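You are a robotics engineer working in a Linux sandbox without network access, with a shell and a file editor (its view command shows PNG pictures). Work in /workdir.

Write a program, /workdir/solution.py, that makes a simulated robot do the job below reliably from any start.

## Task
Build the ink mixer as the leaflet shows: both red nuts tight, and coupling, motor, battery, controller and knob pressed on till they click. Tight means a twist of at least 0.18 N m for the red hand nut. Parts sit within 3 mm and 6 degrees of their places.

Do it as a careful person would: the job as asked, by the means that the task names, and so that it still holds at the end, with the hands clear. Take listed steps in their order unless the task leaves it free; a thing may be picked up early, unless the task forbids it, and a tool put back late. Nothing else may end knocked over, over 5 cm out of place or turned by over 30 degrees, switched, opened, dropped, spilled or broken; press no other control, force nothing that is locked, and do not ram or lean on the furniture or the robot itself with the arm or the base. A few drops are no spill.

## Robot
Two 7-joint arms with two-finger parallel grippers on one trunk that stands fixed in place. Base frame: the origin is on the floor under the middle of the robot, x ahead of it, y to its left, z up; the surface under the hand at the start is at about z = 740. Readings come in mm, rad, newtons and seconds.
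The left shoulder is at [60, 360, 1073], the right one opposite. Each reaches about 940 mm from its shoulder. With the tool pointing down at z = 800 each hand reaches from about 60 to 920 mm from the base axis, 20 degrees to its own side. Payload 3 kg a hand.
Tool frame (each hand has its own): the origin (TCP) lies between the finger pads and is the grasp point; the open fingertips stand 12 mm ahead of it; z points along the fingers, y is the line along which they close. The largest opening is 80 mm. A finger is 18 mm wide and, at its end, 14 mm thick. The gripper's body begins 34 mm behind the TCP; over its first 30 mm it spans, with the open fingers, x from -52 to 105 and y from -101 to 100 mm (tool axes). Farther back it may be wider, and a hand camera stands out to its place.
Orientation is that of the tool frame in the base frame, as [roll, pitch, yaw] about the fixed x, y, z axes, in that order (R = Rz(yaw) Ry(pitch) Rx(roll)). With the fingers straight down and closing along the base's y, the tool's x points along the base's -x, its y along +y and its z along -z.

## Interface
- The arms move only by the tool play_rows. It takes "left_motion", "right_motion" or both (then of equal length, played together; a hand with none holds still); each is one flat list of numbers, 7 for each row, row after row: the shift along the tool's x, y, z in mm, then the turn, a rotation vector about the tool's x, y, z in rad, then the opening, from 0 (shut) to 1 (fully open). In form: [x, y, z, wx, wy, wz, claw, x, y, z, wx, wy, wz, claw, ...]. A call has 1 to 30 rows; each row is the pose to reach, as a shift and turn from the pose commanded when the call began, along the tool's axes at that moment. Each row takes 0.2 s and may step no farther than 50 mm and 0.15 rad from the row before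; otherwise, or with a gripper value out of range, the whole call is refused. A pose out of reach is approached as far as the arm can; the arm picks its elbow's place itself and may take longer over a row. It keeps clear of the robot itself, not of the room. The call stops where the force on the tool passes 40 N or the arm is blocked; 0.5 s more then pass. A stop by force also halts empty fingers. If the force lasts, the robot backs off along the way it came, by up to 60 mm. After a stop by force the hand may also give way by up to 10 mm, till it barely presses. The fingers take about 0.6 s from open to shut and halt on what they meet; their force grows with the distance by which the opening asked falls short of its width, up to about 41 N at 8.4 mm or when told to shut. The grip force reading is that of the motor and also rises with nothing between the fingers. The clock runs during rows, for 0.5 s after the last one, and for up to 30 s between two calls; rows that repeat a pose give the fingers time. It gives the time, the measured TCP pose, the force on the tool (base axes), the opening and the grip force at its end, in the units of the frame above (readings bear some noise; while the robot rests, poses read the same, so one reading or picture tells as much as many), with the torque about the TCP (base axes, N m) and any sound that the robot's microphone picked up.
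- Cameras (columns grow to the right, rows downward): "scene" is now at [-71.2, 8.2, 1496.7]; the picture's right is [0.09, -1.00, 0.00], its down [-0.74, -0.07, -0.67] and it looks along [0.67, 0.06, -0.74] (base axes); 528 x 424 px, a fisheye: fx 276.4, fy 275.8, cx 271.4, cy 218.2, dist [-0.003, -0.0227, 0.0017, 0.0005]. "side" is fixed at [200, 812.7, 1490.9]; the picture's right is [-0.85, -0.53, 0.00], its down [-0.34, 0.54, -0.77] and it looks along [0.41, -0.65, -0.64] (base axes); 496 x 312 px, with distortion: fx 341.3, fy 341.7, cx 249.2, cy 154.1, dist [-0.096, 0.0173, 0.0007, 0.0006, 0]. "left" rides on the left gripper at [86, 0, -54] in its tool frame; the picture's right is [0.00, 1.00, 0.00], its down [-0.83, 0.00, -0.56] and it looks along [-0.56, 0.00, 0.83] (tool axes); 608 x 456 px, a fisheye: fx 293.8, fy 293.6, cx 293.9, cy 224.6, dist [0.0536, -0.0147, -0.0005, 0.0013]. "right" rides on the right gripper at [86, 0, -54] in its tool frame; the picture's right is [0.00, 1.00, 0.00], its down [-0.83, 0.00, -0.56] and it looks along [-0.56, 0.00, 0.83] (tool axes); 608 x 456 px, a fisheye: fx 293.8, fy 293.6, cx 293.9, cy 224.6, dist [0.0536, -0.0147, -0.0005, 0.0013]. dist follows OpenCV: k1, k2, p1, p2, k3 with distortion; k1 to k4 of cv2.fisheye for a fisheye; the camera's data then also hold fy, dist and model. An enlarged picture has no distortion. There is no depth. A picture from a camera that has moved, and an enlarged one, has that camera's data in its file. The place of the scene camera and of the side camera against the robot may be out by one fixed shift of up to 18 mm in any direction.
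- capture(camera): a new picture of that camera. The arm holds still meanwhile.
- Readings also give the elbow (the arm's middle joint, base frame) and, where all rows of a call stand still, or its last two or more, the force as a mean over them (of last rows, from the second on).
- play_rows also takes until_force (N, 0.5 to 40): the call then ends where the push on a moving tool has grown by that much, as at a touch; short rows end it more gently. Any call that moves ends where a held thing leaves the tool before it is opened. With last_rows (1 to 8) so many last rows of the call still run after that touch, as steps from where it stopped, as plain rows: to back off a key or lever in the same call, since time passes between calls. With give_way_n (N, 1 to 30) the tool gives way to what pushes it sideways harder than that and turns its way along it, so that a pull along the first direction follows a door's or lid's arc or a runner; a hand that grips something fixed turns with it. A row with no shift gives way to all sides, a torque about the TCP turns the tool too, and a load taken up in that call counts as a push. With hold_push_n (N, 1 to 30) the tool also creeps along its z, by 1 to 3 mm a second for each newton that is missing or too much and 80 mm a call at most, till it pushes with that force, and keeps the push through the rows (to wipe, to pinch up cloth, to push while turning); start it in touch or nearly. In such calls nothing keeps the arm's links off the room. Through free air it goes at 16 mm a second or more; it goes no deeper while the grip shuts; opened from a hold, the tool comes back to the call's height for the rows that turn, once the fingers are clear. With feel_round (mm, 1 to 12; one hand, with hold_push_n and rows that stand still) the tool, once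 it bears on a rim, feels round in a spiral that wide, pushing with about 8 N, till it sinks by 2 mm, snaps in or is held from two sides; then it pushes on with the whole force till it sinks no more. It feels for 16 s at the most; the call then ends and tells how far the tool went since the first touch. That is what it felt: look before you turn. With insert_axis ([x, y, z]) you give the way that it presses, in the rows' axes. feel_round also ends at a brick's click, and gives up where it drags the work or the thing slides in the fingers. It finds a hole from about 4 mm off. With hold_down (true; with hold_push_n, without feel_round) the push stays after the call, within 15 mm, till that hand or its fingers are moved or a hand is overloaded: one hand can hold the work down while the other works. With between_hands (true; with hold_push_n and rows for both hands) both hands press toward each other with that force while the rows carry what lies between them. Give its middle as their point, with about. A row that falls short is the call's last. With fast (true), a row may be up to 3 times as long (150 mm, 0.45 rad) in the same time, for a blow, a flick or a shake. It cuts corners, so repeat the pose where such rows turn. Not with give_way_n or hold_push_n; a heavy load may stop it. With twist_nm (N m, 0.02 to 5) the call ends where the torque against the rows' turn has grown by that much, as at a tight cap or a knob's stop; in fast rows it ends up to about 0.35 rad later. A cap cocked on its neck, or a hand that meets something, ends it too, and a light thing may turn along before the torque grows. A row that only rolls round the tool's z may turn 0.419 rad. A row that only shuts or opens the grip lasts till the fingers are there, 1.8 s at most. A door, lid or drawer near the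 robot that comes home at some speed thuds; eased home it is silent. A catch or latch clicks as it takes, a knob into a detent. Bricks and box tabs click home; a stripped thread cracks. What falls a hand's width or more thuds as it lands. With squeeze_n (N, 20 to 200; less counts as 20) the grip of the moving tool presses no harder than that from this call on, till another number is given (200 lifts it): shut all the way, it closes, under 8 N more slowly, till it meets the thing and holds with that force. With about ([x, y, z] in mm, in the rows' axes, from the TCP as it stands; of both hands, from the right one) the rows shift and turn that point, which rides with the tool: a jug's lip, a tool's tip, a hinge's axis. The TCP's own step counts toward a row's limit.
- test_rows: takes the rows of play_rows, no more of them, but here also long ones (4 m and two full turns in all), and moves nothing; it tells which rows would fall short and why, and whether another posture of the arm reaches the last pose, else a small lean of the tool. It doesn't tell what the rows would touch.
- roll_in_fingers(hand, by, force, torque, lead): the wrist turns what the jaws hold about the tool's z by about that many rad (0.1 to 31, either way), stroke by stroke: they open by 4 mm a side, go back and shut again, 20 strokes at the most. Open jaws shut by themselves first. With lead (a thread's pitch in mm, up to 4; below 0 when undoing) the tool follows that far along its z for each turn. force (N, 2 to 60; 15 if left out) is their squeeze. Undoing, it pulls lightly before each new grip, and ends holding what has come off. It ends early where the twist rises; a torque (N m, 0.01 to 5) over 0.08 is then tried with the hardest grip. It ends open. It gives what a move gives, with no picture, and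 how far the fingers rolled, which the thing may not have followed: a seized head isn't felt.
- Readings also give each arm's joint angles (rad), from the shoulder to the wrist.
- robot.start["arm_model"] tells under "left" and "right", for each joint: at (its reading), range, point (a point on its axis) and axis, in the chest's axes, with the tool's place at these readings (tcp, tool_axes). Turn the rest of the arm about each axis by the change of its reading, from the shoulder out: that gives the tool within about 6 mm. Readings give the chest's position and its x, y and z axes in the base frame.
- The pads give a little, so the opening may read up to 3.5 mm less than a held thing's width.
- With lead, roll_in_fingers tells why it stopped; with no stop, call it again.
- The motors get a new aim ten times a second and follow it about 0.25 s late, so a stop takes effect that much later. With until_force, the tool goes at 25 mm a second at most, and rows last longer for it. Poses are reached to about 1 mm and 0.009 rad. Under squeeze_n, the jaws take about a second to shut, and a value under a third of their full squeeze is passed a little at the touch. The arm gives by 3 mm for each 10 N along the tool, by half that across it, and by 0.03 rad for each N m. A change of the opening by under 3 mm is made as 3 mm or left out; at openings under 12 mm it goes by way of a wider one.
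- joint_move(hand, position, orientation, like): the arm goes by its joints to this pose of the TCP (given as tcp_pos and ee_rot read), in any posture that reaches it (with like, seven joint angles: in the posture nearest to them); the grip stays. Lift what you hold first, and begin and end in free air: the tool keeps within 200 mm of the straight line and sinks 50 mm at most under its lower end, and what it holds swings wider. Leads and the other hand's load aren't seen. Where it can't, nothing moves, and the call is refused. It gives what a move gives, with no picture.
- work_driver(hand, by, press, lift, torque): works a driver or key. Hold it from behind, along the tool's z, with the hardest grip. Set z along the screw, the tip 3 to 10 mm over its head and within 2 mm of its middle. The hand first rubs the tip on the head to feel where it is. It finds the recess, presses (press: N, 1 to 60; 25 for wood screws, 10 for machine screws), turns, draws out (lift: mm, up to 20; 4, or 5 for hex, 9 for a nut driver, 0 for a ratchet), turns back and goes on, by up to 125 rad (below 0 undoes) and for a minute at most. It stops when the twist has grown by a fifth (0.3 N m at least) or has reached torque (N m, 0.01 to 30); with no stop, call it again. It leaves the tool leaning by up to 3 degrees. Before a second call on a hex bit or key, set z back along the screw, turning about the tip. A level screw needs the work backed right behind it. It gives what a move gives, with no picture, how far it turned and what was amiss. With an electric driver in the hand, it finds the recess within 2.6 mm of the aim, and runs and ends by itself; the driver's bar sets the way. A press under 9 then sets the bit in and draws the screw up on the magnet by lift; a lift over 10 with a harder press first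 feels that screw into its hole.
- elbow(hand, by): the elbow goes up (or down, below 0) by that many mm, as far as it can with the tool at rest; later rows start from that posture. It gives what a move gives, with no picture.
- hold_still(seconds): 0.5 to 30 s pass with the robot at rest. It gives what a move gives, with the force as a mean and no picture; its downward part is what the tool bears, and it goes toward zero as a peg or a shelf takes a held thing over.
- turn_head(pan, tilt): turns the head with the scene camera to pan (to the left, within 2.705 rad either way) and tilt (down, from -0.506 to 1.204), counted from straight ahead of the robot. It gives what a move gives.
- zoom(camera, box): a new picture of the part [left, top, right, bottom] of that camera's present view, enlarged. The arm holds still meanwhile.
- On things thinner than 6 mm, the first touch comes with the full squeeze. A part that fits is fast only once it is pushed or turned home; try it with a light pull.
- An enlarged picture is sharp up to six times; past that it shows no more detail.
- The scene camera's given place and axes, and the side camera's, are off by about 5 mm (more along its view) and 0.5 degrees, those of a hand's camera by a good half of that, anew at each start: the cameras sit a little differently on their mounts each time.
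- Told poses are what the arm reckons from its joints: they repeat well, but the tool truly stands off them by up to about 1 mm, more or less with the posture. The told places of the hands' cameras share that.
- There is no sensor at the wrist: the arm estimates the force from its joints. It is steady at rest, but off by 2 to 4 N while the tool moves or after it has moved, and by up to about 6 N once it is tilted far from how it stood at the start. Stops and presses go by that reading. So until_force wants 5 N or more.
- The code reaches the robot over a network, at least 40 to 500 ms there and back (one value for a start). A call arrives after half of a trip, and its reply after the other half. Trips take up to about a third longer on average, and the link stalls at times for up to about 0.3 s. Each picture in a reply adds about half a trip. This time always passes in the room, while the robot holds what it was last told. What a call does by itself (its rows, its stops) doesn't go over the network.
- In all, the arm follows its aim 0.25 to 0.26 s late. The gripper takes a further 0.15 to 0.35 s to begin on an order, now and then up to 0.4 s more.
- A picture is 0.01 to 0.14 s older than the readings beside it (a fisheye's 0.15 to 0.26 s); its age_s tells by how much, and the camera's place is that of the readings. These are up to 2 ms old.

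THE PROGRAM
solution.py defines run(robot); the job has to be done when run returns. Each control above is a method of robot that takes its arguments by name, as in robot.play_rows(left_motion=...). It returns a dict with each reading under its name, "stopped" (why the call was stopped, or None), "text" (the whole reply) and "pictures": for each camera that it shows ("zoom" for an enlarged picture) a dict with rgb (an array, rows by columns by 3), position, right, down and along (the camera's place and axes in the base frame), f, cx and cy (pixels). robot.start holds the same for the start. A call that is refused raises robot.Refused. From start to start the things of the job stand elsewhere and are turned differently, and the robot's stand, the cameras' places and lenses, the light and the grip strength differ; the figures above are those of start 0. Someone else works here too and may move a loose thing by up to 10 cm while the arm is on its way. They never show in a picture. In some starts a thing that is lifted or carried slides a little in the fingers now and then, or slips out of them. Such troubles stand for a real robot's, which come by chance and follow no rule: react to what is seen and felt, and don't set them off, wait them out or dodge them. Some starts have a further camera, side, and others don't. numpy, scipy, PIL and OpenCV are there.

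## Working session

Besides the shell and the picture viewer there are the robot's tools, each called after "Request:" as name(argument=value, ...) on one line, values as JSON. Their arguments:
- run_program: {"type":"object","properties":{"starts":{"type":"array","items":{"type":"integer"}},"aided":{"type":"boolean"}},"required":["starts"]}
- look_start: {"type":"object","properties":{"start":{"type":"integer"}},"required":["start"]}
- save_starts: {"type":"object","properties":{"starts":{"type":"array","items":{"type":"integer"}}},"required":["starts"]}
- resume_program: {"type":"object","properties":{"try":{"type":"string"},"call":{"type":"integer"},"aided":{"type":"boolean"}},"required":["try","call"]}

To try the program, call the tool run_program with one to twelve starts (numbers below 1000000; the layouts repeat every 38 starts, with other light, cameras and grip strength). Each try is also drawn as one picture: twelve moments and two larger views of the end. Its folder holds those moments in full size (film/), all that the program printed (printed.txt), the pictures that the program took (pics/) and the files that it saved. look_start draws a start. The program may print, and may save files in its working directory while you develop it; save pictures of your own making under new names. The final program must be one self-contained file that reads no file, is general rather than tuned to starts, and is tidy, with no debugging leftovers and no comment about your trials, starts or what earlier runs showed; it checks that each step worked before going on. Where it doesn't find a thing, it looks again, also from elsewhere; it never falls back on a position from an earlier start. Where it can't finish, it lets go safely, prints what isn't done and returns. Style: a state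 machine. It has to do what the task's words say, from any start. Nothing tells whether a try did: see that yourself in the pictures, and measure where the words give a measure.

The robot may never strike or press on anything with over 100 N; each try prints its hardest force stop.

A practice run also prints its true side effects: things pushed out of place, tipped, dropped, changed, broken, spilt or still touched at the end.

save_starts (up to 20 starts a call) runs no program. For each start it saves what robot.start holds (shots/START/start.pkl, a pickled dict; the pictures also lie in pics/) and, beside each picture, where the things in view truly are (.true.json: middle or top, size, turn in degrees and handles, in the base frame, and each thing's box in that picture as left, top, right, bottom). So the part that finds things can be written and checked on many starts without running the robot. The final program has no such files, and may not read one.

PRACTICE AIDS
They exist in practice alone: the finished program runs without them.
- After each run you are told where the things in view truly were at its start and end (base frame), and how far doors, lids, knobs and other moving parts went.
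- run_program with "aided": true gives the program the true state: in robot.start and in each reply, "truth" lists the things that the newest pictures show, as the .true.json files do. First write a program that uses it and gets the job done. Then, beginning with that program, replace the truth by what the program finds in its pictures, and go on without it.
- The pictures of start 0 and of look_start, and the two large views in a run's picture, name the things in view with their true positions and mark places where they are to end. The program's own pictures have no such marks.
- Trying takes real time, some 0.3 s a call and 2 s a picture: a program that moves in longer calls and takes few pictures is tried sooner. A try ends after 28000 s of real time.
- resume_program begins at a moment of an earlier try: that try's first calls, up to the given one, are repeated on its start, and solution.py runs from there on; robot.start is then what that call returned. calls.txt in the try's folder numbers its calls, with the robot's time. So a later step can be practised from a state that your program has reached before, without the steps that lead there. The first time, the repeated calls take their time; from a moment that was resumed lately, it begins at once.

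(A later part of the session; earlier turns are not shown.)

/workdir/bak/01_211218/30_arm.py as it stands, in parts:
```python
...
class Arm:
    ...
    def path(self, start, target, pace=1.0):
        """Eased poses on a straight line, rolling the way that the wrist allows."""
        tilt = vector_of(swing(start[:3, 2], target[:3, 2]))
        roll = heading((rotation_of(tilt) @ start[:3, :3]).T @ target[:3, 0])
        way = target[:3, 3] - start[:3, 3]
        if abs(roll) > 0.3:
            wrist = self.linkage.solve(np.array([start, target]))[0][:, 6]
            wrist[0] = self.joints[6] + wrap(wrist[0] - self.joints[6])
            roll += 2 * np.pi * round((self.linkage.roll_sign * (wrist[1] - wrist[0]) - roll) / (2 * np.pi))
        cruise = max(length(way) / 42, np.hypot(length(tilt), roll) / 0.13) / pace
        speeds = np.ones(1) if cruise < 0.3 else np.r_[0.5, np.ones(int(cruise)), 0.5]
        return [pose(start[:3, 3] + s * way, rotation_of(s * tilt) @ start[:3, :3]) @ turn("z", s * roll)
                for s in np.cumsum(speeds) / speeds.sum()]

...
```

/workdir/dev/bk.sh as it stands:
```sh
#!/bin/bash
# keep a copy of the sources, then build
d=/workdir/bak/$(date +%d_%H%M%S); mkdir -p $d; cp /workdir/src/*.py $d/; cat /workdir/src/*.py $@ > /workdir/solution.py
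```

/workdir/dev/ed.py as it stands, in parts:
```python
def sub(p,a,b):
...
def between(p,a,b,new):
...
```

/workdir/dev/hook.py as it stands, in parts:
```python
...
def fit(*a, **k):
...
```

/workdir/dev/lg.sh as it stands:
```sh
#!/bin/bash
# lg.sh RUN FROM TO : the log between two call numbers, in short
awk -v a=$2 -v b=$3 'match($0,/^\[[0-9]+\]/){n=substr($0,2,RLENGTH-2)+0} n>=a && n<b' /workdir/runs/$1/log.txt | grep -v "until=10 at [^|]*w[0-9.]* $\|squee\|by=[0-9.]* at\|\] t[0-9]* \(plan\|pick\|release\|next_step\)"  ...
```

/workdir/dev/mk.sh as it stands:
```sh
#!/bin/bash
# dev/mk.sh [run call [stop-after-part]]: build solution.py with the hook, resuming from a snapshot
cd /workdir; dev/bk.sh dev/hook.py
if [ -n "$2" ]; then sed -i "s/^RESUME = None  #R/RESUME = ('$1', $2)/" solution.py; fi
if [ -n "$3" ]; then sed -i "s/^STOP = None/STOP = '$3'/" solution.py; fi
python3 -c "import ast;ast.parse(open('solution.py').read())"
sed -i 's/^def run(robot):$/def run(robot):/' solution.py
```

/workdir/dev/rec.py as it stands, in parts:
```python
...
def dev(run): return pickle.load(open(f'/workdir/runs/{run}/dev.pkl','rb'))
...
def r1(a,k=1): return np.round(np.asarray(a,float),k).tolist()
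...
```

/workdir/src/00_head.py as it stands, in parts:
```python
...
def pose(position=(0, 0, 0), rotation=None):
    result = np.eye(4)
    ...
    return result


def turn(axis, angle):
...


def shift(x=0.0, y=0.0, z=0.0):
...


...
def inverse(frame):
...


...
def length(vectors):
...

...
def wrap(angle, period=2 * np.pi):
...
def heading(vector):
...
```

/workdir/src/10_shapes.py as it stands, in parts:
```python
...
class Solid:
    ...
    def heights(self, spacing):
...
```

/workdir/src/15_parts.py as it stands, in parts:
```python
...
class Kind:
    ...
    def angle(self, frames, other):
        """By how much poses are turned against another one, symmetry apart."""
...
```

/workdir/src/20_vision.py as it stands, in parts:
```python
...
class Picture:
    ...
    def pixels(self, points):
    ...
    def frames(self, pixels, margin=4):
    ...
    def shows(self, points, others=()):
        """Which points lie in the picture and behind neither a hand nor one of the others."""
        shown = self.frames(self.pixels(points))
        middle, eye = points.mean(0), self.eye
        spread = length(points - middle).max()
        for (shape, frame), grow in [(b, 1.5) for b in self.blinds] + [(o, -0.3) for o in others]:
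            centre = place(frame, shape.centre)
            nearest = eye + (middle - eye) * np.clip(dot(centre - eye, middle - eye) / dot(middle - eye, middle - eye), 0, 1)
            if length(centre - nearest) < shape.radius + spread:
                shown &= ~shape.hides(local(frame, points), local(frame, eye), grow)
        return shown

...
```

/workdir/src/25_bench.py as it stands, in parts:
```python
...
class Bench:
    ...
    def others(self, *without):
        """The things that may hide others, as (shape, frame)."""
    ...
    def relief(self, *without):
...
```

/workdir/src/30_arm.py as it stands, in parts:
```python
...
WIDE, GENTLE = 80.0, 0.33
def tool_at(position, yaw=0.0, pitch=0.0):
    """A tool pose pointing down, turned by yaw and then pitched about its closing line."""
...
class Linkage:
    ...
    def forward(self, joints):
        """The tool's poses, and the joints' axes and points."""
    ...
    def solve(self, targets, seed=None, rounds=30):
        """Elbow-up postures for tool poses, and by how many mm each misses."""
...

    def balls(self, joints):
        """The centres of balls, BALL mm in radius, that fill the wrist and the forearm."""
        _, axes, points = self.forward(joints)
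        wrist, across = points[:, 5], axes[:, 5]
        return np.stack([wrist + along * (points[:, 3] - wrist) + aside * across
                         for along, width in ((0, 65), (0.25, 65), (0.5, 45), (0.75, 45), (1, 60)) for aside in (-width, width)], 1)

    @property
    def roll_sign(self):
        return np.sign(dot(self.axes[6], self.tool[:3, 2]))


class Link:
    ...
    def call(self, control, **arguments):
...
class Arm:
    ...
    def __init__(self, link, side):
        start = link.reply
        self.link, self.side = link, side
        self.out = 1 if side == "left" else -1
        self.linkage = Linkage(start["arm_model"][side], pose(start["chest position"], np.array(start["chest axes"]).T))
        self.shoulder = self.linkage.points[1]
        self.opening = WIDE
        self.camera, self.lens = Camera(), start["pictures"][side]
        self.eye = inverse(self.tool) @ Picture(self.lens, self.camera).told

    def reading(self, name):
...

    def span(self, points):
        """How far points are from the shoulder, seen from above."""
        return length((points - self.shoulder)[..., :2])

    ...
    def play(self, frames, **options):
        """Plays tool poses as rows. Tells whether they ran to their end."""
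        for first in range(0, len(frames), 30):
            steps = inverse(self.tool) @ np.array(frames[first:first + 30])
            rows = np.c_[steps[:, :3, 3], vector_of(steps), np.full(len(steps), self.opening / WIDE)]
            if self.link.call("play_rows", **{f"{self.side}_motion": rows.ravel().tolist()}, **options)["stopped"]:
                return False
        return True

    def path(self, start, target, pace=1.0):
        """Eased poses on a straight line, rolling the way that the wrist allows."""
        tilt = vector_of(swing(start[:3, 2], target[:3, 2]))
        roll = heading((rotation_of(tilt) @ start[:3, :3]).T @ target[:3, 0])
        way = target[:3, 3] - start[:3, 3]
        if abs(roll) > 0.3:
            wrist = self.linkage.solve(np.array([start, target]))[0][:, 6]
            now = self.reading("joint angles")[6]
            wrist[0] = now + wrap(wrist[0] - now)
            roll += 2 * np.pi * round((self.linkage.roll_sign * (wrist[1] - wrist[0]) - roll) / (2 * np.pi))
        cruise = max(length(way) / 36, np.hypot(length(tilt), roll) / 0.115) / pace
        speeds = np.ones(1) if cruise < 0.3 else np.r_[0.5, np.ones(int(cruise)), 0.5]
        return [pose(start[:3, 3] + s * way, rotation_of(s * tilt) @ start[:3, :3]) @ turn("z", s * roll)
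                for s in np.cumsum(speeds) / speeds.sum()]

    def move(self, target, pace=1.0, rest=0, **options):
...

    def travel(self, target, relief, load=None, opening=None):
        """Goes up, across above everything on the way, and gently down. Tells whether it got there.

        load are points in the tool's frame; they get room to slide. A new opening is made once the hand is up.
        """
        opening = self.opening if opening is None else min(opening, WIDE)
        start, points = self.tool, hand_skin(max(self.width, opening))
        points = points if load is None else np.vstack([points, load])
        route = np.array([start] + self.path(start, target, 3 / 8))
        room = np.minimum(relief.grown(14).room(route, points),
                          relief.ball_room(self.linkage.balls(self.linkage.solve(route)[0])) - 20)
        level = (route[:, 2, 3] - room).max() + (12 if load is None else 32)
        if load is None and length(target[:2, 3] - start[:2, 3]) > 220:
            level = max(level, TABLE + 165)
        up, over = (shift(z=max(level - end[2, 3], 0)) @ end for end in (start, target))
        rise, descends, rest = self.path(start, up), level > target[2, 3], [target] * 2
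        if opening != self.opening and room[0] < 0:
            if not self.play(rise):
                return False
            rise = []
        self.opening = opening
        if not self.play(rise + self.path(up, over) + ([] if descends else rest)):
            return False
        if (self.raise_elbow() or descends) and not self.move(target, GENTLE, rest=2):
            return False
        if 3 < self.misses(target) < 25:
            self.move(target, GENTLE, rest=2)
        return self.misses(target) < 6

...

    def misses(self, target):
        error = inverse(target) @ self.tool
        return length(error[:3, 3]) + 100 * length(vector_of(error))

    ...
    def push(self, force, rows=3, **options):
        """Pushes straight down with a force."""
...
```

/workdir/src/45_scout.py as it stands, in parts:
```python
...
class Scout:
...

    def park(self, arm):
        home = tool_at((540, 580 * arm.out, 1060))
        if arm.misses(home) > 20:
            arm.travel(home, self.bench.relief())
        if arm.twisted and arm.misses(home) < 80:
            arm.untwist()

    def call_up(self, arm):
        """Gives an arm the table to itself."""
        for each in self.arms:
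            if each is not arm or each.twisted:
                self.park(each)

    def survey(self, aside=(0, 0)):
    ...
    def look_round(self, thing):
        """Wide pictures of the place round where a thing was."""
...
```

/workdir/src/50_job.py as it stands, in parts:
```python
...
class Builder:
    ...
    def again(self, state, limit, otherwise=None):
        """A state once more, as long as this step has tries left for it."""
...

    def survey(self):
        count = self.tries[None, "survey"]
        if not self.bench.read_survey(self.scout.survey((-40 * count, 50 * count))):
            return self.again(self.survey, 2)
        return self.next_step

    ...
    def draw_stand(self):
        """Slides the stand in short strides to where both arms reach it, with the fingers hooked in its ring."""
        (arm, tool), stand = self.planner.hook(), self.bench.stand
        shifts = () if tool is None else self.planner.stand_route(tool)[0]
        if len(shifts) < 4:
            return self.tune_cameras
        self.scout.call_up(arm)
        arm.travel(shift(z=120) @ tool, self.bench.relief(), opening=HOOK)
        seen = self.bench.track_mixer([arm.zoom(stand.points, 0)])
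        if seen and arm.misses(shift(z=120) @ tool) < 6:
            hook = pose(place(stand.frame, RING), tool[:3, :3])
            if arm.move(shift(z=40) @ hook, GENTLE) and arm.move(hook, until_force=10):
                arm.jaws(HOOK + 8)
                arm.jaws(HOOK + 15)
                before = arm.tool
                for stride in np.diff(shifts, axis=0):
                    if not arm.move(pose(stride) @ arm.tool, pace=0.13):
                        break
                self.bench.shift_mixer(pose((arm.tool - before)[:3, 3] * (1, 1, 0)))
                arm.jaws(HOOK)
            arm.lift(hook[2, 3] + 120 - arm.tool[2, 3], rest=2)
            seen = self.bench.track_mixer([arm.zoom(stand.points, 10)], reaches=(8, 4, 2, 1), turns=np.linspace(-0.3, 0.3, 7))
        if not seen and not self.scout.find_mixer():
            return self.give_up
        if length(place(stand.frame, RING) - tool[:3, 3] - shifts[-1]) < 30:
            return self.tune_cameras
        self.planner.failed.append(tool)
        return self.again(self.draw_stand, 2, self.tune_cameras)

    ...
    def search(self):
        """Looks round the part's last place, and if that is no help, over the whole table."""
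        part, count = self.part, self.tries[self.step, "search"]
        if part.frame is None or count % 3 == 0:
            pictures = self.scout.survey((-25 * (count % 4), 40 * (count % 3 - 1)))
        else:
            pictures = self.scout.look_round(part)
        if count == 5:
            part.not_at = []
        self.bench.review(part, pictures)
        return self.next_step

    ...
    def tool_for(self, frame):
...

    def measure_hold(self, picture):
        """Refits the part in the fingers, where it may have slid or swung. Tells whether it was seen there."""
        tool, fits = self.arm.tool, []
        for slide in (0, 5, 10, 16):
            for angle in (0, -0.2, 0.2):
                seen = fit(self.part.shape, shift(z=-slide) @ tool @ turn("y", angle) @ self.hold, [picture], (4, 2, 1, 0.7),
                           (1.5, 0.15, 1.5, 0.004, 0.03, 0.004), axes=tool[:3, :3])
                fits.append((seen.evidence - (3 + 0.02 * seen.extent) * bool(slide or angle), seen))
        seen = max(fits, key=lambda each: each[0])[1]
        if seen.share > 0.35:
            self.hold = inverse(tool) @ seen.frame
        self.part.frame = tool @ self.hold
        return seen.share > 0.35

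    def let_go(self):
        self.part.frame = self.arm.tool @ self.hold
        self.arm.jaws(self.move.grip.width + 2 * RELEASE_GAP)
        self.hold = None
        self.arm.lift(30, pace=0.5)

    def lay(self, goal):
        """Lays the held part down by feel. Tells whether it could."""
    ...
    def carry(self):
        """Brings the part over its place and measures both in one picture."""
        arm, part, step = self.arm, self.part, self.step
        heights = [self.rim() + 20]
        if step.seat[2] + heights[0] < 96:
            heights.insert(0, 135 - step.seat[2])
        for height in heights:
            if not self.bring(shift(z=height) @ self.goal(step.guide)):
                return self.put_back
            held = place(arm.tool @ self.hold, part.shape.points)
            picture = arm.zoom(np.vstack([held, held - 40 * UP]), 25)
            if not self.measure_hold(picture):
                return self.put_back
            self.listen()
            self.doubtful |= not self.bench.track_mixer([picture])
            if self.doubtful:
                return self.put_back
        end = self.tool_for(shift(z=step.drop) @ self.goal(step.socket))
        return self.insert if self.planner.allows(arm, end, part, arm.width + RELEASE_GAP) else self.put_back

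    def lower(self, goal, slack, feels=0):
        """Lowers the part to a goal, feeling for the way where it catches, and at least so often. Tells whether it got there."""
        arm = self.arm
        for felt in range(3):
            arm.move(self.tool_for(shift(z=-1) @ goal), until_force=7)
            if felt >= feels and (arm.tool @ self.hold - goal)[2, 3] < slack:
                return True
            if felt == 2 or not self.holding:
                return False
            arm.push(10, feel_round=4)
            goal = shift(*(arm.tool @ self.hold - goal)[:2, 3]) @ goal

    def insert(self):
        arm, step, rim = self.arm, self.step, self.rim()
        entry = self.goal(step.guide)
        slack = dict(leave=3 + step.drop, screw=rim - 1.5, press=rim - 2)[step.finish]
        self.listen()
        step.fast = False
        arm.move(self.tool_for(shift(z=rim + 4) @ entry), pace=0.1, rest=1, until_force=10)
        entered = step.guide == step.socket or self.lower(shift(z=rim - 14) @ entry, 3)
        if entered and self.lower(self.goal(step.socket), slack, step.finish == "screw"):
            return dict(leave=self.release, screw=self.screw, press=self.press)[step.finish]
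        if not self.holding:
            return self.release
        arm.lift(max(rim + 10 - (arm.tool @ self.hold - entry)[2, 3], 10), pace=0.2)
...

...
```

```bash
cd /workdir && for r in 137:27:77 141:46:89 142:27:105; do IFS=: read a b c <<< $r; echo == $a; dev/lg.sh 031_start$a $b $c 250 | head -14; done; python3 - <<'E'
import sys; sys.path.insert(0,'dev')
from rec import *
for run,a,b in (('031_start137',30,62),('031_start142',30,62)):
    d=dev(run); print(run)
    for p in d['post']:
        if a<=p[0]<=b: print(p[0],p[2][0],r1(p[5],0),r1(p[6],2),end=' ;')
    print()
    for s in d['snaps'][:8]: print(s['state'],s['n'],r1(s['bench']['stand'][:3,3]),r1(np.degrees(heading(s['bench']['stand'][:3,0]))))
E
```

```text
== 137
[27] t58 clear_lane 
[27] t58 draw_stand 
track_mixer [31] True sh0.68 d[-0.0, 0.5, -0.1] rot[-0.0, 1.0, 3.0]
#56 l  at [541.9, 155.8, 772.3] F[-0.0, -0.0, -0.0] w26.3 row 4: the force on the tool passed its limit at 40 N (the readings are from after the stop)
track_mixer [59] True sh0.67 d[-1.0, 1.0, 0.0] rot[-0.0, 0.0, 47.0]
[59] t139 tune_cameras 
tune [63, 65, 68] True sh0.71 d[0.2, -0.8, -0.0]
tune [72, 74, 77] True sh0.72 d[-0.3, 0.5, 0.0]
mounts [([2.1, -2.3, -0.1], [-1.0, -4.0, -0.0]), ([0.7, -1.1, -8.0], [1.0, 2.0, -3.0])] stand [543.1, 165.9, 739.8]
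== 141
[46] t148 clear_lane 
[46] t148 draw_stand 
track_mixer [49] True sh0.81 d[0.9, -0.9, 0.1] rot[2.0, 1.0, 1.0]
#67 l  at [611.9, 16.5, 772.9] F[3.0, 0.0, 1.0] w28.4 row 5: the force on the tool passed its limit at 40 N (the readings are from after the stop)
track_mixer [70] True sh0.80 d[-0.4, 0.2, -0.0] rot[-0.0, 0.0, -36.0]
[70] t194 tune_cameras 
tune [74, 76, 79] True sh0.70 d[-1.2, 0.5, 0.0]
tune [84, 86, 89] True sh0.75 d[0.1, -0.4, 0.0]
mounts [([-1.8, -0.8, 3.8], [-6.0, 4.0, 1.0]), ([0.2, -1.5, 5.8], [-5.0, 4.0, 3.0])] stand [610.0, 6.9, 740.4]
== 142
[27] t59 clear_lane 
[27] t59 draw_stand 
track_mixer [31] True sh0.82 d[0.3, 0.1, 0.2] rot[1.0, 1.0, 2.0]
track_mixer [63] False sh0.22 d[0.0, 0.0, 0.0] rot[0.0, 0.0, -0.0]
tune [65, 67, 70, 72] True sh0.50 d[32.9, 0.0, -0.4]
[72] t171 draw_stand 
track_mixer [74] True sh0.80 d[0.1, 0.5, 1.0] rot[-0.0, 2.0, 0.0]
track_mixer [84] True sh0.80 d[1.3, -0.3, -0.0] rot[0.0, 1.0, 43.0]
[84] t191 tune_cameras 
tune [88, 92, 95] True sh0.77 d[-0.4, -0.4, -0.1]
tune [100, 102, 105] True sh0.71 d[0.1, -0.1, 0.0]
mounts [([-0.1, 4.1, 1.4], [2.0, -3.0, 1.0]), ([-0.7, 1.5, -0.4], [1.0, -4.0, 5.0])] stand [540.0, 238.4, 740.9]
031_start137
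30 l [739.0, 156.0, 888.0] [-3.14, 0.09, 2.45] ;32 l [740.0, 156.0, 809.0] [-3.14, 0.08, 2.44] ;33 l [739.0, 156.0, 767.0] [3.14, 0.09, 2.44] ;34 l [739.0, 156.0, 767.0] [3.14, 0.09, 2.44] ;35 l [739.0, 156.0, 767.0] [-3.14, 0.09, 2.44] ;36 l [733.0, 157.0, 767.0] [3.14, 0.09, 2.44] ;37 l [724.0, 158.0, 768.0] [3.13, 0.09, 2.44] ;38 l [714.0, 158.0, 768.0] [3.13, 0.09, 2.44] ;39 l [704.0, 158.0, 769.0] [3.13, 0.09, 2.44] ;40 l [694.0, 158.0, 769.0] [3.13, 0.09, 2.44] ;41 l [686.0, 159.0, 769.0] [3.13, 0.1, 2.44] ;42 l [675.0, 158.0, 769.0] [3.13, 0.1, 2.44] ;43 l [666.0, 158.0, 770.0] [3.13, 0.1, 2.44] ;44 l [655.0, 158.0, 770.0] [3.13, 0.1, 2.44] ;45 l [645.0, 158.0, 770.0] [3.13, 0.1, 2.44] ;46 l [634.0, 158.0, 770.0] [3.13, 0.1, 2.44] ;47 l [625.0, 158.0, 771.0] [3.13, 0.1, 2.44] ;48 l [615.0, 158.0, 771.0] [3.13, 0.1, 2.44] ;49 l [606.0, 158.0, 771.0] [3.13, 0.1, 2.44] ;50 l [595.0, 158.0, 771.0] [3.13, 0.1, 2.44] ;51 l [586.0, 158.0, 771.0] [3.13, 0.1, 2.44] ;52 l [576.0, 158.0, 771.0] [3.14, 0.1, 2.44] ;53 l [566.0, 157.0, 771.0] [3.13, 0.1, 2.44] ;54 l [557.0, 157.0, 772.0] [3.13, 0.1, 2.44] ;55 l [546.0, 157.0, 772.0] [3.13, 0.1, 2.44] ;56 l [542.0, 156.0, 772.0] [3.13, 0.1, 2.44] ;57 l [542.0, 156.0, 772.0] [3.13, 0.1, 2.44] ;58 l [542.0, 156.0, 888.0] [3.13, 0.1, 2.44] ;60 l [539.0, 580.0, 1061.0] [3.14, 0.0, 3.14] ;61 r [540.0, 161.0, 930.0] [-3.14, 0.14, -2.1] ;62 r [540.0, 160.0, 899.0] [3.14, 0.15, -2.09] ;
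survey 0 [0.0, 0.0, 0.0] 0.0
next_step 27 [741.2, 165.4, 739.9] 82.4
clear_lane 27 [741.2, 165.4, 739.9] 82.4
draw_stand 27 [741.2, 165.4, 739.9] 82.4
tune_cameras 59 [543.2, 166.1, 739.8] 85.3
next_step 77 [543.1, 165.9, 739.8] 85.3
locate 77 [543.1, 165.9, 739.8] 85.3
plan 89 [543.1, 165.9, 739.8] 85.3
031_start142
30 l [777.0, 230.0, 888.0] [-3.14, 0.08, 2.18] ;32 l [778.0, 230.0, 809.0] [3.14, 0.08, 2.18] ;33 l [777.0, 230.0, 768.0] [-3.14, 0.09, 2.19] ;34 l [777.0, 230.0, 769.0] [-3.14, 0.09, 2.19] ;35 l [777.0, 230.0, 769.0] [-3.14, 0.09, 2.19] ;36 l [771.0, 230.0, 769.0] [3.14, 0.1, 2.2] ;37 l [762.0, 231.0, 770.0] [3.14, 0.1, 2.2] ;38 l [753.0, 231.0, 770.0] [3.14, 0.1, 2.2] ;39 l [743.0, 231.0, 770.0] [3.14, 0.1, 2.2] ;40 l [732.0, 231.0, 771.0] [3.14, 0.1, 2.19] ;41 l [723.0, 231.0, 771.0] [3.14, 0.1, 2.19] ;42 l [713.0, 231.0, 772.0] [3.13, 0.1, 2.19] ;43 l [703.0, 232.0, 772.0] [3.13, 0.1, 2.19] ;44 l [694.0, 232.0, 772.0] [3.13, 0.1, 2.19] ;45 l [684.0, 232.0, 771.0] [3.13, 0.1, 2.19] ;46 l [674.0, 232.0, 772.0] [3.13, 0.1, 2.19] ;47 l [664.0, 231.0, 772.0] [3.13, 0.1, 2.19] ;48 l [654.0, 231.0, 772.0] [3.13, 0.1, 2.19] ;49 l [644.0, 232.0, 773.0] [3.13, 0.1, 2.19] ;50 l [634.0, 232.0, 773.0] [3.13, 0.1, 2.19] ;51 l [625.0, 232.0, 773.0] [3.13, 0.1, 2.19] ;52 l [614.0, 232.0, 773.0] [3.13, 0.1, 2.19] ;53 l [605.0, 232.0, 773.0] [3.13, 0.1, 2.19] ;54 l [594.0, 232.0, 774.0] [3.13, 0.1, 2.19] ;55 l [584.0, 232.0, 774.0] [3.13, 0.1, 2.19] ;56 l [574.0, 232.0, 774.0] [3.13, 0.1, 2.19] ;57 l [560.0, 231.0, 775.0] [3.14, 0.1, 2.19] ;58 l [552.0, 230.0, 774.0] [3.14, 0.07, 2.16] ;59 l [542.0, 236.0, 776.0] [3.12, 0.05, 2.14] ;60 l [532.0, 246.0, 778.0] [3.11, 0.06, 2.15] ;61 l [532.0, 247.0, 778.0] [3.11, 0.06, 2.15] ;62 l [528.0, 257.0, 881.0] [-3.14, 0.09, 2.19]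 ;
survey 0 [0.0, 0.0, 0.0] 0.0
next_step 27 [776.0, 219.9, 740.2] -96.3
clear_lane 27 [776.0, 219.9, 740.2] -96.3
draw_stand 27 [776.0, 219.9, 740.2] -96.3
draw_stand 72 [564.3, 237.0, 740.0] -92.8
tune_cameras 84 [540.3, 238.9, 741.0] -90.3
next_step 105 [540.0, 238.4, 740.9] -90.3
locate 105 [540.0, 238.4, 740.9] -90.3
```

```bash
cd /workdir && cat dev/ed.py && python3 - <<'E'
import sys; sys.path.insert(0,'dev')
from ed import *
A='src/30_arm.py'; J='src/50_job.py'; S='src/45_scout.py'; B='src/25_bench.py'
sub(A,'''    def balls(self, joints):''','''    def lifted(self, joints, height):
        """A posture with the same wrist angles and the tool straight above, at a height."""
        joints = joints[None].copy()
        goal = np.r_[self.forward(joints)[0][0, :2, 3], height]
        for _ in range(12):
            tool, axes, points = (each[0] for each in self.forward(joints))
            step = np.linalg.lstsq(np.cross(axes[:4], tool[:3, 3] - points[:4]).T, goal - tool[:3, 3], 0.05)[0]
            joints[0, :4] += step * min(1, 0.15 / (length(step) + 1e-9))
            joints = joints.clip(self.low + 0.05, self.high - 0.05)
        return joints[0]

    def balls(self, joints):''')
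sub(A,'''        self.opening = WIDE
        self.camera''','''        self.home = tool_at((540, 580 * self.out, 1060))
        self.opening, self.jammed = WIDE, False
        self.camera''')
sub(A,'''        self.out = 1 if side == "left" else -1
''','')
sub(A,'580 * self.out','580 if side == "left" else -580')
sub(A,'''    def span(self, points):''','''    @property
    def joints(self):
        return self.reading("joint angles")

    def span(self, points):''')
sub(A,'''        """Plays tool poses as rows. Tells whether they ran to their end."""''','''        """Plays tool poses as rows. Tells whether they ran to their end, and notes if a joint ran to its own."""''')
sub(A,'''            if self.link.call("play_rows", **{f"{self.side}_motion": rows.ravel().tolist()}, **options)["stopped"]:
                return False
''','''            reply = self.link.call("play_rows", **{f"{self.side}_motion": rows.ravel().tolist()}, **options)
            self.jammed = "at its end" in reply["text"]
            if reply["stopped"] or "out of reach" in reply["text"]:
                return False
''')
sub(A,'''            now = self.reading("joint angles")[6]
            wrist[0] = now + wrap(wrist[0] - now)
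''','''            wrist[0] = self.joints[6] + wrap(wrist[0] - self.joints[6])
''')
sub(A,'''    def travel(self, target, relief, load=None, opening=None):
        """Goes up, across above everything on the way, and gently down. Tells whether it got there.

        load are points in the tool's frame; they get room to slide. A new opening is made once the hand is up.
        """
''','''    def travel(self, target, relief, load=None, opening=None):
        """Goes to a pose through free air, a second time from home if the arm jams. Tells whether it got there.

        load are points in the tool's frame; they get room to slide. A new opening is made once the hand is up.
        """
        if self.hop(target, relief, load, opening):
            return True
        return self.jammed and self.unwind() and self.hop(target, relief, load, opening)

    def hop(self, target, relief, load, opening):
        """Goes up, across above everything on the way, and gently down."""
''')
between(A,'''    @property
    def twisted(self):''','''    def misses(self''','''    def twisted(self, limit):
        """Whether the arm has wound itself up by more than an angle."""
        return np.abs(self.joints[[0, 2, 4]]).max() > limit

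    def unwind(self):
        """Goes home into the plain posture. The hand swings wide on the way, so it is lifted first."""
        if self.tool[2, 3] < self.home[2, 3] - 30:
            joints = self.linkage.lifted(self.joints, self.home[2, 3] + 20)
            if not self.swing_to(self.linkage.forward(joints[None])[0][0], joints):
                return False
        return self.swing_to(self.home, self.linkage.solve(self.home[None])[0][0])

    def swing_to(self, tool, joints):
        angles = Rotation.from_matrix(tool[:3, :3]).as_euler("xyz")
        return not self.link.call("joint_move", hand=self.side, position=tool[:3, 3].tolist(),
                                  orientation=angles.tolist(), like=joints.tolist())["stopped"]

''')
between(S,'''    def park(self, arm):''','''    def survey(self''','''    def park(self, arm):
        if arm.misses(arm.home) > 20:
            arm.travel(arm.home, self.bench.relief())
        if arm.twisted(1.2) or arm.misses(arm.home) > 80:
            arm.unwind()

    def call_up(self, arm):
        """Gives an arm the table to itself."""
        for each in self.arms:
            if each is not arm or each.twisted(2.2):
                self.park(each)

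''')
# stand pull at one height
sub(J,'''                    if not arm.move(pose(stride) @ arm.tool, pace=0.13):''','''                    if not arm.move(shift(*stride[:2], (before - arm.tool)[2, 3]) @ arm.tool, pace=0.13):''')
# hold
between(J,'''    def measure_hold(self, picture):''','''    def let_go(self):''','''    def measure_hold(self, picture):
        """Refits the part in the fingers, where it may have slid down or swung. Tells whether it was seen there."""
        tool, part, grasp = self.arm.tool, self.part, self.move.grasp

        def refit(hold, freedom):
            return fit(part.shape, tool @ hold, [picture], (4, 2, 1, 0.7), freedom, self.bench.others(part), tool[:3, :3])

        seen, least = refit(self.hold, (1.5, 0.5, 1.5, 0.008, 0.04, 0.004)), 0.38
        if seen.share < 0.72:
            ups = tool[2, :3], (self.origin @ grasp)[2, :3]
            guesses = product(ups[:1 + (length(ups[0] - ups[1]) > 0.2)], range(0, 25, 3), (0, -0.1, 0.1, -0.2, 0.2), (0, -0.06, 0.06))
            slid = max((refit(pose(-slide * up) @ turn("yx", angles) @ inverse(grasp), (2, 1.5, 2, 0.03, 0.1, 0.004))
                        for up, slide, *angles in guesses), key=lambda each: each.evidence)
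            if slid.evidence > seen.evidence + 8 + 0.05 * slid.extent:
                seen, least = slid, 0.6
        if seen.share > least:
            self.hold = inverse(tool) @ seen.frame
        part.frame = tool @ self.hold
        return seen.share > least

''')
sub(J,'''        end = self.tool_for(shift(z=step.drop) @ self.goal(step.socket))
''','''        if length((part.frame - shift(z=heights[-1]) @ self.goal(step.guide))[:3, 3]) > 8:
            return self.again(self.carry, 4, self.put_back)
        end = self.tool_for(shift(z=step.drop) @ self.goal(step.socket))
''')
between(J,'''    def lower(self, goal''','''    def insert(self):''','''    def lower(self, goal, slack, feels=0):
        """Lowers the part to a goal, feeling for the way where it catches, and at least so often. Tells whether it got there."""
        arm, aim = self.arm, goal
        for felt in range(3):
            arm.move(self.tool_for(shift(z=-1) @ aim), until_force=7)
            if felt >= feels and (arm.tool @ self.hold - goal)[2, 3] < slack:
                return True
            if felt == 2 or not self.holding:
                return False
            arm.push(10, feel_round=4)
            drift = (arm.tool @ self.hold - goal)[:2, 3]
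            if length(drift) > 6:
                return False
            aim = shift(*drift) @ goal

''')
# empty pictures
sub(J,'''        if part.frame is None or count % 3 == 0:
            pictures = self.scout.survey((-25 * (count % 4), 40 * (count % 3 - 1)))
        else:
            pictures = self.scout.look_round(part)
''','''        pictures = [] if part.frame is None or count % 3 == 0 else self.scout.look_round(part)
        pictures = pictures or self.scout.survey((-25 * (count % 4), 40 * (count % 3 - 1)))
''')
V='src/20_vision.py'
sub(V,'''        shown = self.frames(self.pixels(points))
        middle''','''        shown = self.frames(self.pixels(points))
        if not shown.any():
            return shown
        middle''')
E
grep -n "\.out\b\|untwist\|twisted" src/* dev/hook.py; dev/mk.sh 031_start143 50 beaker
```

```text
def sub(p,a,b):
    p='/workdir/'+p; s=open(p).read(); assert s.count(a)==1,(p,a[:80],s.count(a)); open(p,'w').write(s.replace(a,b))
def between(p,a,b,new):
    p='/workdir/'+p; s=open(p).read(); assert s.count(a)==1,(p,a,s.count(a)); i=s.index(a); j=s.index(b,i+1) if b else len(s); open(p,'w').write(s[:i]+new+s[j:])
src/30_arm.py:217:    def twisted(self, limit):
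src/45_scout.py:17:        if arm.twisted(1.2) or arm.misses(arm.home) > 80:
src/45_scout.py:23:            if each is not arm or each.twisted(2.2):
```

Request:
resume_program(try="031_start143", call=50)

```text
start 143: the program ran to its end; ended at 352 s after 92 calls; force stops 0; side effects: none; picture: runs/032_start143/film.png
truly, at the start (base frame, mm): mixer stand middle [748.0, 171.0, 801.0], turned 159.0 degrees; mixing beaker middle [830.0, 550.0, 783.0], turned -90.0 degrees; stirring paddle middle [795.0, 453.0, 806.0], turned 113.0 degrees; splash lid middle [779.0, 361.0, 756.0], turned 132.0 degrees; spacer tube middle [670.0, 563.0, 792.0], turned -160.0 degrees; spacer tube middle [687.0, 465.0, 792.0], turned -61.0 degrees; mixer bridge middle [805.0, -100.0, 756.0], turned -90.0 degrees; shaft bush middle [746.0, 612.0, 756.0], turned 72.0 degrees; red hand nut middle [569.0, 43.0, 754.0], turned 180.0 degrees; red hand nut middle [411.0, -78.0, 749.0], turned 134.0 degrees; drive coupling middle [494.0, 453.0, 749.0], turned -15.0 degrees; mixer motor middle [508.0, 294.0, 764.0], turned -175.0 degrees; battery pack middle [749.0, -289.0, 760.0], turned -173.0 degrees; speed controller middle [681.0, -116.0, 763.0], turned 133.0 degrees; speed knob middle [571.0, -268.0, 757.0], turned 31.0 degrees; mixer parts board middle [730.0, -125.0, 744.0], turned -90.0 degrees
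truly, at the end (base frame, mm): mixer stand middle [534.0, 200.0, 801.0], turned 155.0 degrees; mixing beaker middle [543.0, 196.0, 789.0], turned -101.0 degrees; stirring paddle middle [795.0, 453.0, 806.0], turned 113.0 degrees; splash lid middle [779.0, 361.0, 756.0], turned 132.0 degrees; spacer tube middle [670.0, 563.0, 792.0], turned -160.0 degrees; spacer tube middle [687.0, 465.0, 792.0], turned -61.0 degrees; mixer bridge middle [805.0, -100.0, 756.0], turned -90.0 degrees; shaft bush middle [746.0, 612.0, 756.0], turned 72.0 degrees; red hand nut middle [569.0, 43.0, 754.0], turned 180.0 degrees; red hand nut middle [411.0, -78.0, 749.0], turned 134.0 degrees; drive coupling middle [494.0, 453.0, 749.0], turned -15.0 degrees; mixer motor middle [499.0, -170.0, 782.0], turned -91.0 degrees; battery pack middle [749.0, -289.0, 760.0], turned -173.0 degrees; speed controller middle [681.0, -116.0, 763.0], turned 133.0 degrees; speed knob middle [571.0, -268.0, 757.0], turned 31.0 degrees; yellow t-shirt middle [475.0, -533.0, 772.0], its own corners (two of the hem, then the upper outer ends) [[470.0, -454.0, 741.0], [479.0, -526.0, 741.0], [376.0, -582.0, 741.0], [551.0, -478.0, 741.0]], the middle of its top edge [452.0, -617.0, 745.0], 21% lying open
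```

```bash
cd /workdir && python3 dev/sum.py 032; dev/lg.sh 032_start143 50 100 260 | head -24; python3 - <<'E'
import sys; sys.path.insert(0,'dev')
from rec import *
d=dev('032_start143')
for p in d['post']:
    if p[0]<=60 or p[1]=='joint_move': print(p[0],p[1],p[2],r1(p[3],2),r1(p[4],0),r1(p[5],0),r1(p[6],2))
E
sed -n 1,12p runs/032_start143/calls.txt | cut -c1-150; grep -n joint_move runs/032_start143/calls.txt | cut -c1-200
```

```text
032_start143 t340 DRAW_STAND@50 REACH UNTWIST UNTWIST REACH UNTWIST UNTWIST beak@111 
[50] t152 clear_lane 
[50] t152 draw_stand 
#51 r  at [498.4, -169.8, 867.9] F[-1.0, -2.0, 1.0] w58.0 right hand out of reach, approached as far as the arm can: row 2 (row 2: joint 5, 6 at its end (1 is at the shoulder); short by 11.0 mm and 0.017 rad)
#52 r posit=[498.27302206025325, -169.5554130033176, 1080.0000000000005] orien=[-2.541562721735417, 0.6346201263492048, -1.1624976637049047] like=[-1.3464615790319747, 0.5113415659109906, 1.6173709951105903, 2.138247641155591, -2.8123400000000003, -0.52596, 1.
#53 r posit=[540.0, -580.0, 1060.0] orien=[3.141592653589793, 0.0, 3.141592653589793] like=[-0.43038485069837756, -0.04632054436036941, -4.653321414942123e-05, 2.1541366067910044, -4.907040005182441e-05, 1.0337444504967135, -0.43002880014752254] at [540.1, -57
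track_mixer [58] True sh0.85 d[0.7, 1.0, 0.6] rot[-1.0, -0.0, 1.0]
track_mixer [87] True sh0.83 d[1.5, 1.0, -0.2] rot[1.0, -0.0, -80.0]
[87] t216 tune_cameras 
#91 l posit=[540.0, 580.0, 1060.0] orien=[3.141592653589793, 0.0, 3.141592653589793] like=[-0.42899418484542634, -0.0458583737749724, 1.2079092676225258e-05, 2.1534949456282657, 7.644517201232594e-05, 1.0340178395180788, -0.42939777059715345] at [539.8, 579.6,
tune [94, 98, 101] True sh0.80 d[-0.2, -1.0, -0.1]
#103 r posit=[540.0, -580.0, 1060.0] orien=[3.141592653589793, 0.0, 3.141592653589793] like=[-0.43038485069837756, -0.04632054436036941, -4.653321414942123e-05, 2.1541366067910044, -4.907040005182441e-05, 1.0337444504967135, -0.43002880014752254] at [539.7, -5
tune [106, 108, 111] True sh0.76 d[-0.3, 0.1, 0.0]
mounts [([1.0, 2.5, -0.4], [-1.0, -2.0, -3.0]), ([0.3, 0.6, 0.1], [-3.0, -4.0, -2.0])] stand [534.0, 200.2, 740.3]
51 play_rows right [-0.74, 0.91, 0.89, 1.97, -2.85, -0.57, 1.26] [312.0, -502.0, 1225.0] [498.0, -170.0, 868.0] [-3.13, 0.82, -1.57]
52 joint_move right [-1.35, 0.47, 1.59, 2.15, -2.71, -0.54, 1.16] [171.0, -481.0, 1355.0] [498.0, -169.0, 1080.0] [-2.54, 0.64, -1.16]
53 joint_move right [-0.63, -0.05, 0.2, 2.15, 0.01, 1.03, -0.44] [123.0, -386.0, 1393.0] [540.0, -580.0, 1060.0] [3.14, 0.0, 3.14]
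54 play_rows right [-0.63, -0.04, 0.2, 2.15, 0.01, 1.03, -0.44] [123.0, -386.0, 1392.0] [540.0, -581.0, 1060.0] [3.14, 0.0, 3.14]
55 play_rows left [2.73, -0.96, -2.19, 1.47, -0.9, 1.09, 0.98] [349.0, 413.0, 1216.0] [758.0, 168.0, 905.0] [-3.14, 0.09, -2.88]
56 elbow left [2.82, -0.87, -2.34, 1.49, -0.75, 1.02, 0.92] [343.0, 393.0, 1233.0] [758.0, 169.0, 906.0] [-3.14, 0.09, -2.88]
57 play_rows left [2.78, -0.94, -2.28, 1.48, -0.85, 1.03, 0.97] [351.0, 402.0, 1216.0] [759.0, 167.0, 888.0] [-3.14, 0.09, -2.88]
59 play_rows left [2.75, -1.14, -2.22, 1.44, -1.07, 1.01, 1.06] [370.0, 417.0, 1159.0] [758.0, 169.0, 808.0] [3.14, 0.09, -2.87]
60 play_rows left [2.75, -1.25, -2.2, 1.4, -1.16, 1.01, 1.06] [377.0, 419.0, 1128.0] [759.0, 168.0, 768.0] [3.14, 0.08, -2.88]
91 joint_move left [-0.35, -0.05, -0.08, 2.16, -0.01, 1.03, -0.42] [121.0, 389.0, 1393.0] [540.0, 580.0, 1060.0] [3.14, 0.0, -3.14]
103 joint_move right [-0.37, -0.05, -0.06, 2.16, -0.0, 1.03, -0.43] [120.0, -389.0, 1393.0] [540.0, -580.0, 1060.0] [-3.14, 0.01, -3.14]
1 3.5 s play_rows
2 6.3 s play_rows
3 6.5 s capture
4 10.9 s play_rows
5 11.2 s capture
6 13.6 s play_rows
7 13.8 s capture
8 16.9 s play_rows
9 17.1 s capture
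10 20.4 s play_rows
11 20.6 s capture
12 26.4 s play_rows
52:52 155.8 s joint_move
53:53 160.4 s joint_move
91:91 226.9 s joint_move
103:103 263.7 s joint_move
```

```bash
cd /workdir && dev/mk.sh 031_start138 187 spacer
```

```text
(no output)
```

Request:
resume_program(try="031_start138", call=187)

```text
start 138: the program ran to its end; ended at 488 s after 14 calls; force stops 0; side effects: none; picture: runs/033_start138/film.png
truly, at the start (base frame, mm): mixer stand middle [644.0, 64.0, 801.0], turned -175.0 degrees; mixing beaker middle [675.0, 355.0, 783.0], turned -1.0 degrees; stirring paddle middle [568.0, 609.0, 753.0], turned -153.0 degrees; splash lid middle [726.0, 271.0, 756.0], turned -167.0 degrees; spacer tube middle [759.0, 368.0, 792.0], turned 50.0 degrees; spacer tube middle [719.0, 497.0, 792.0], turned 51.0 degrees; mixer bridge middle [755.0, -200.0, 756.0], turned -90.0 degrees; shaft bush middle [694.0, 433.0, 756.0], turned 53.0 degrees; red hand nut middle [459.0, -120.0, 749.0], turned -119.0 degrees; red hand nut middle [432.0, -241.0, 749.0], turned -35.0 degrees; drive coupling middle [474.0, 357.0, 749.0], turned -101.0 degrees; mixer motor middle [570.0, 224.0, 772.0], turned 78.0 degrees; battery pack middle [679.0, -356.0, 763.0], turned -145.0 degrees; speed controller middle [625.0, -155.0, 763.0], turned -90.0 degrees; speed knob middle [542.0, -365.0, 757.0], turned -169.0 degrees; mixer parts board middle [680.0, 365.0, 752.0], turned -90.0 degrees
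truly, at the end (base frame, mm): mixer stand middle [610.0, 40.0, 801.0], turned -177.0 degrees; mixing beaker middle [621.0, 40.0, 789.0], turned 3.0 degrees; stirring paddle middle [620.0, 41.0, 816.0], turned 3.0 degrees; splash lid middle [620.0, 41.0, 826.0], turned -117.0 degrees; spacer tube middle [535.0, 36.0, 798.0], turned 49.0 degrees; spacer tube middle [685.0, 44.0, 798.0], turned 54.0 degrees; mixer bridge middle [755.0, -200.0, 756.0], turned -90.0 degrees; shaft bush middle [694.0, 433.0, 756.0], turned 53.0 degrees; red hand nut middle [459.0, -120.0, 749.0], turned -119.0 degrees; red hand nut middle [432.0, -241.0, 749.0], turned -35.0 degrees; drive coupling middle [474.0, 357.0, 749.0], turned -101.0 degrees; mixer motor middle [568.0, 227.0, 772.0], turned 125.0 degrees; battery pack middle [679.0, -356.0, 763.0], turned -145.0 degrees; speed controller middle [625.0, -155.0, 763.0], turned -90.0 degrees; speed knob middle [542.0, -365.0, 757.0], turned -169.0 degrees; yellow t-shirt middle [424.0, -633.0, 772.0], its own corners (two of the hem, then the upper outer ends) [[420.0, -554.0, 741.0], [428.0, -626.0, 741.0], [326.0, -682.0, 741.0], [501.0, -578.0, 741.0]], the middle of its top edge [402.0, -717.0, 745.0], 21% lying open
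```

```bash
cd /workdir && dev/lg.sh 033_start138 150 300 220
```

```text
[187] t458 carry spacer
measure_hold [190] True sh0.84 d[-0.2, -1.7, 20.3] rot[47.0, 11.0, -0.0]
track_mixer [190] True sh0.66 d[0.4, 0.1, -0.2] rot[1.0, 0.0, 2.0]
[190] t464 carry spacer
measure_hold [193] True sh0.89 d[0.4, -0.1, -0.5] rot[-0.0, -7.0, -0.0]
track_mixer [193] True sh0.65 d[-0.1, 0.1, 0.0] rot[-0.0, -1.0, 0.0]
[193] t468 insert spacer
#195 l until=7 at [534.6, 34.1, 852.7] F[0.0, -4.0, -1.0] w22.3 
[197] t478 check spacer
track_mixer [199, 201] True sh0.73 d[-0.0, -0.3, -0.5] rot[-1.0, 2.0, -0.0]
seat error [-0.2, 0.2, 0.0] [534.8, 35.5, 754.5] L0.1 sh0.81 ev155 sc0.45 
```

```bash
cd /workdir && dev/mk.sh
```

```text
(no output)
```

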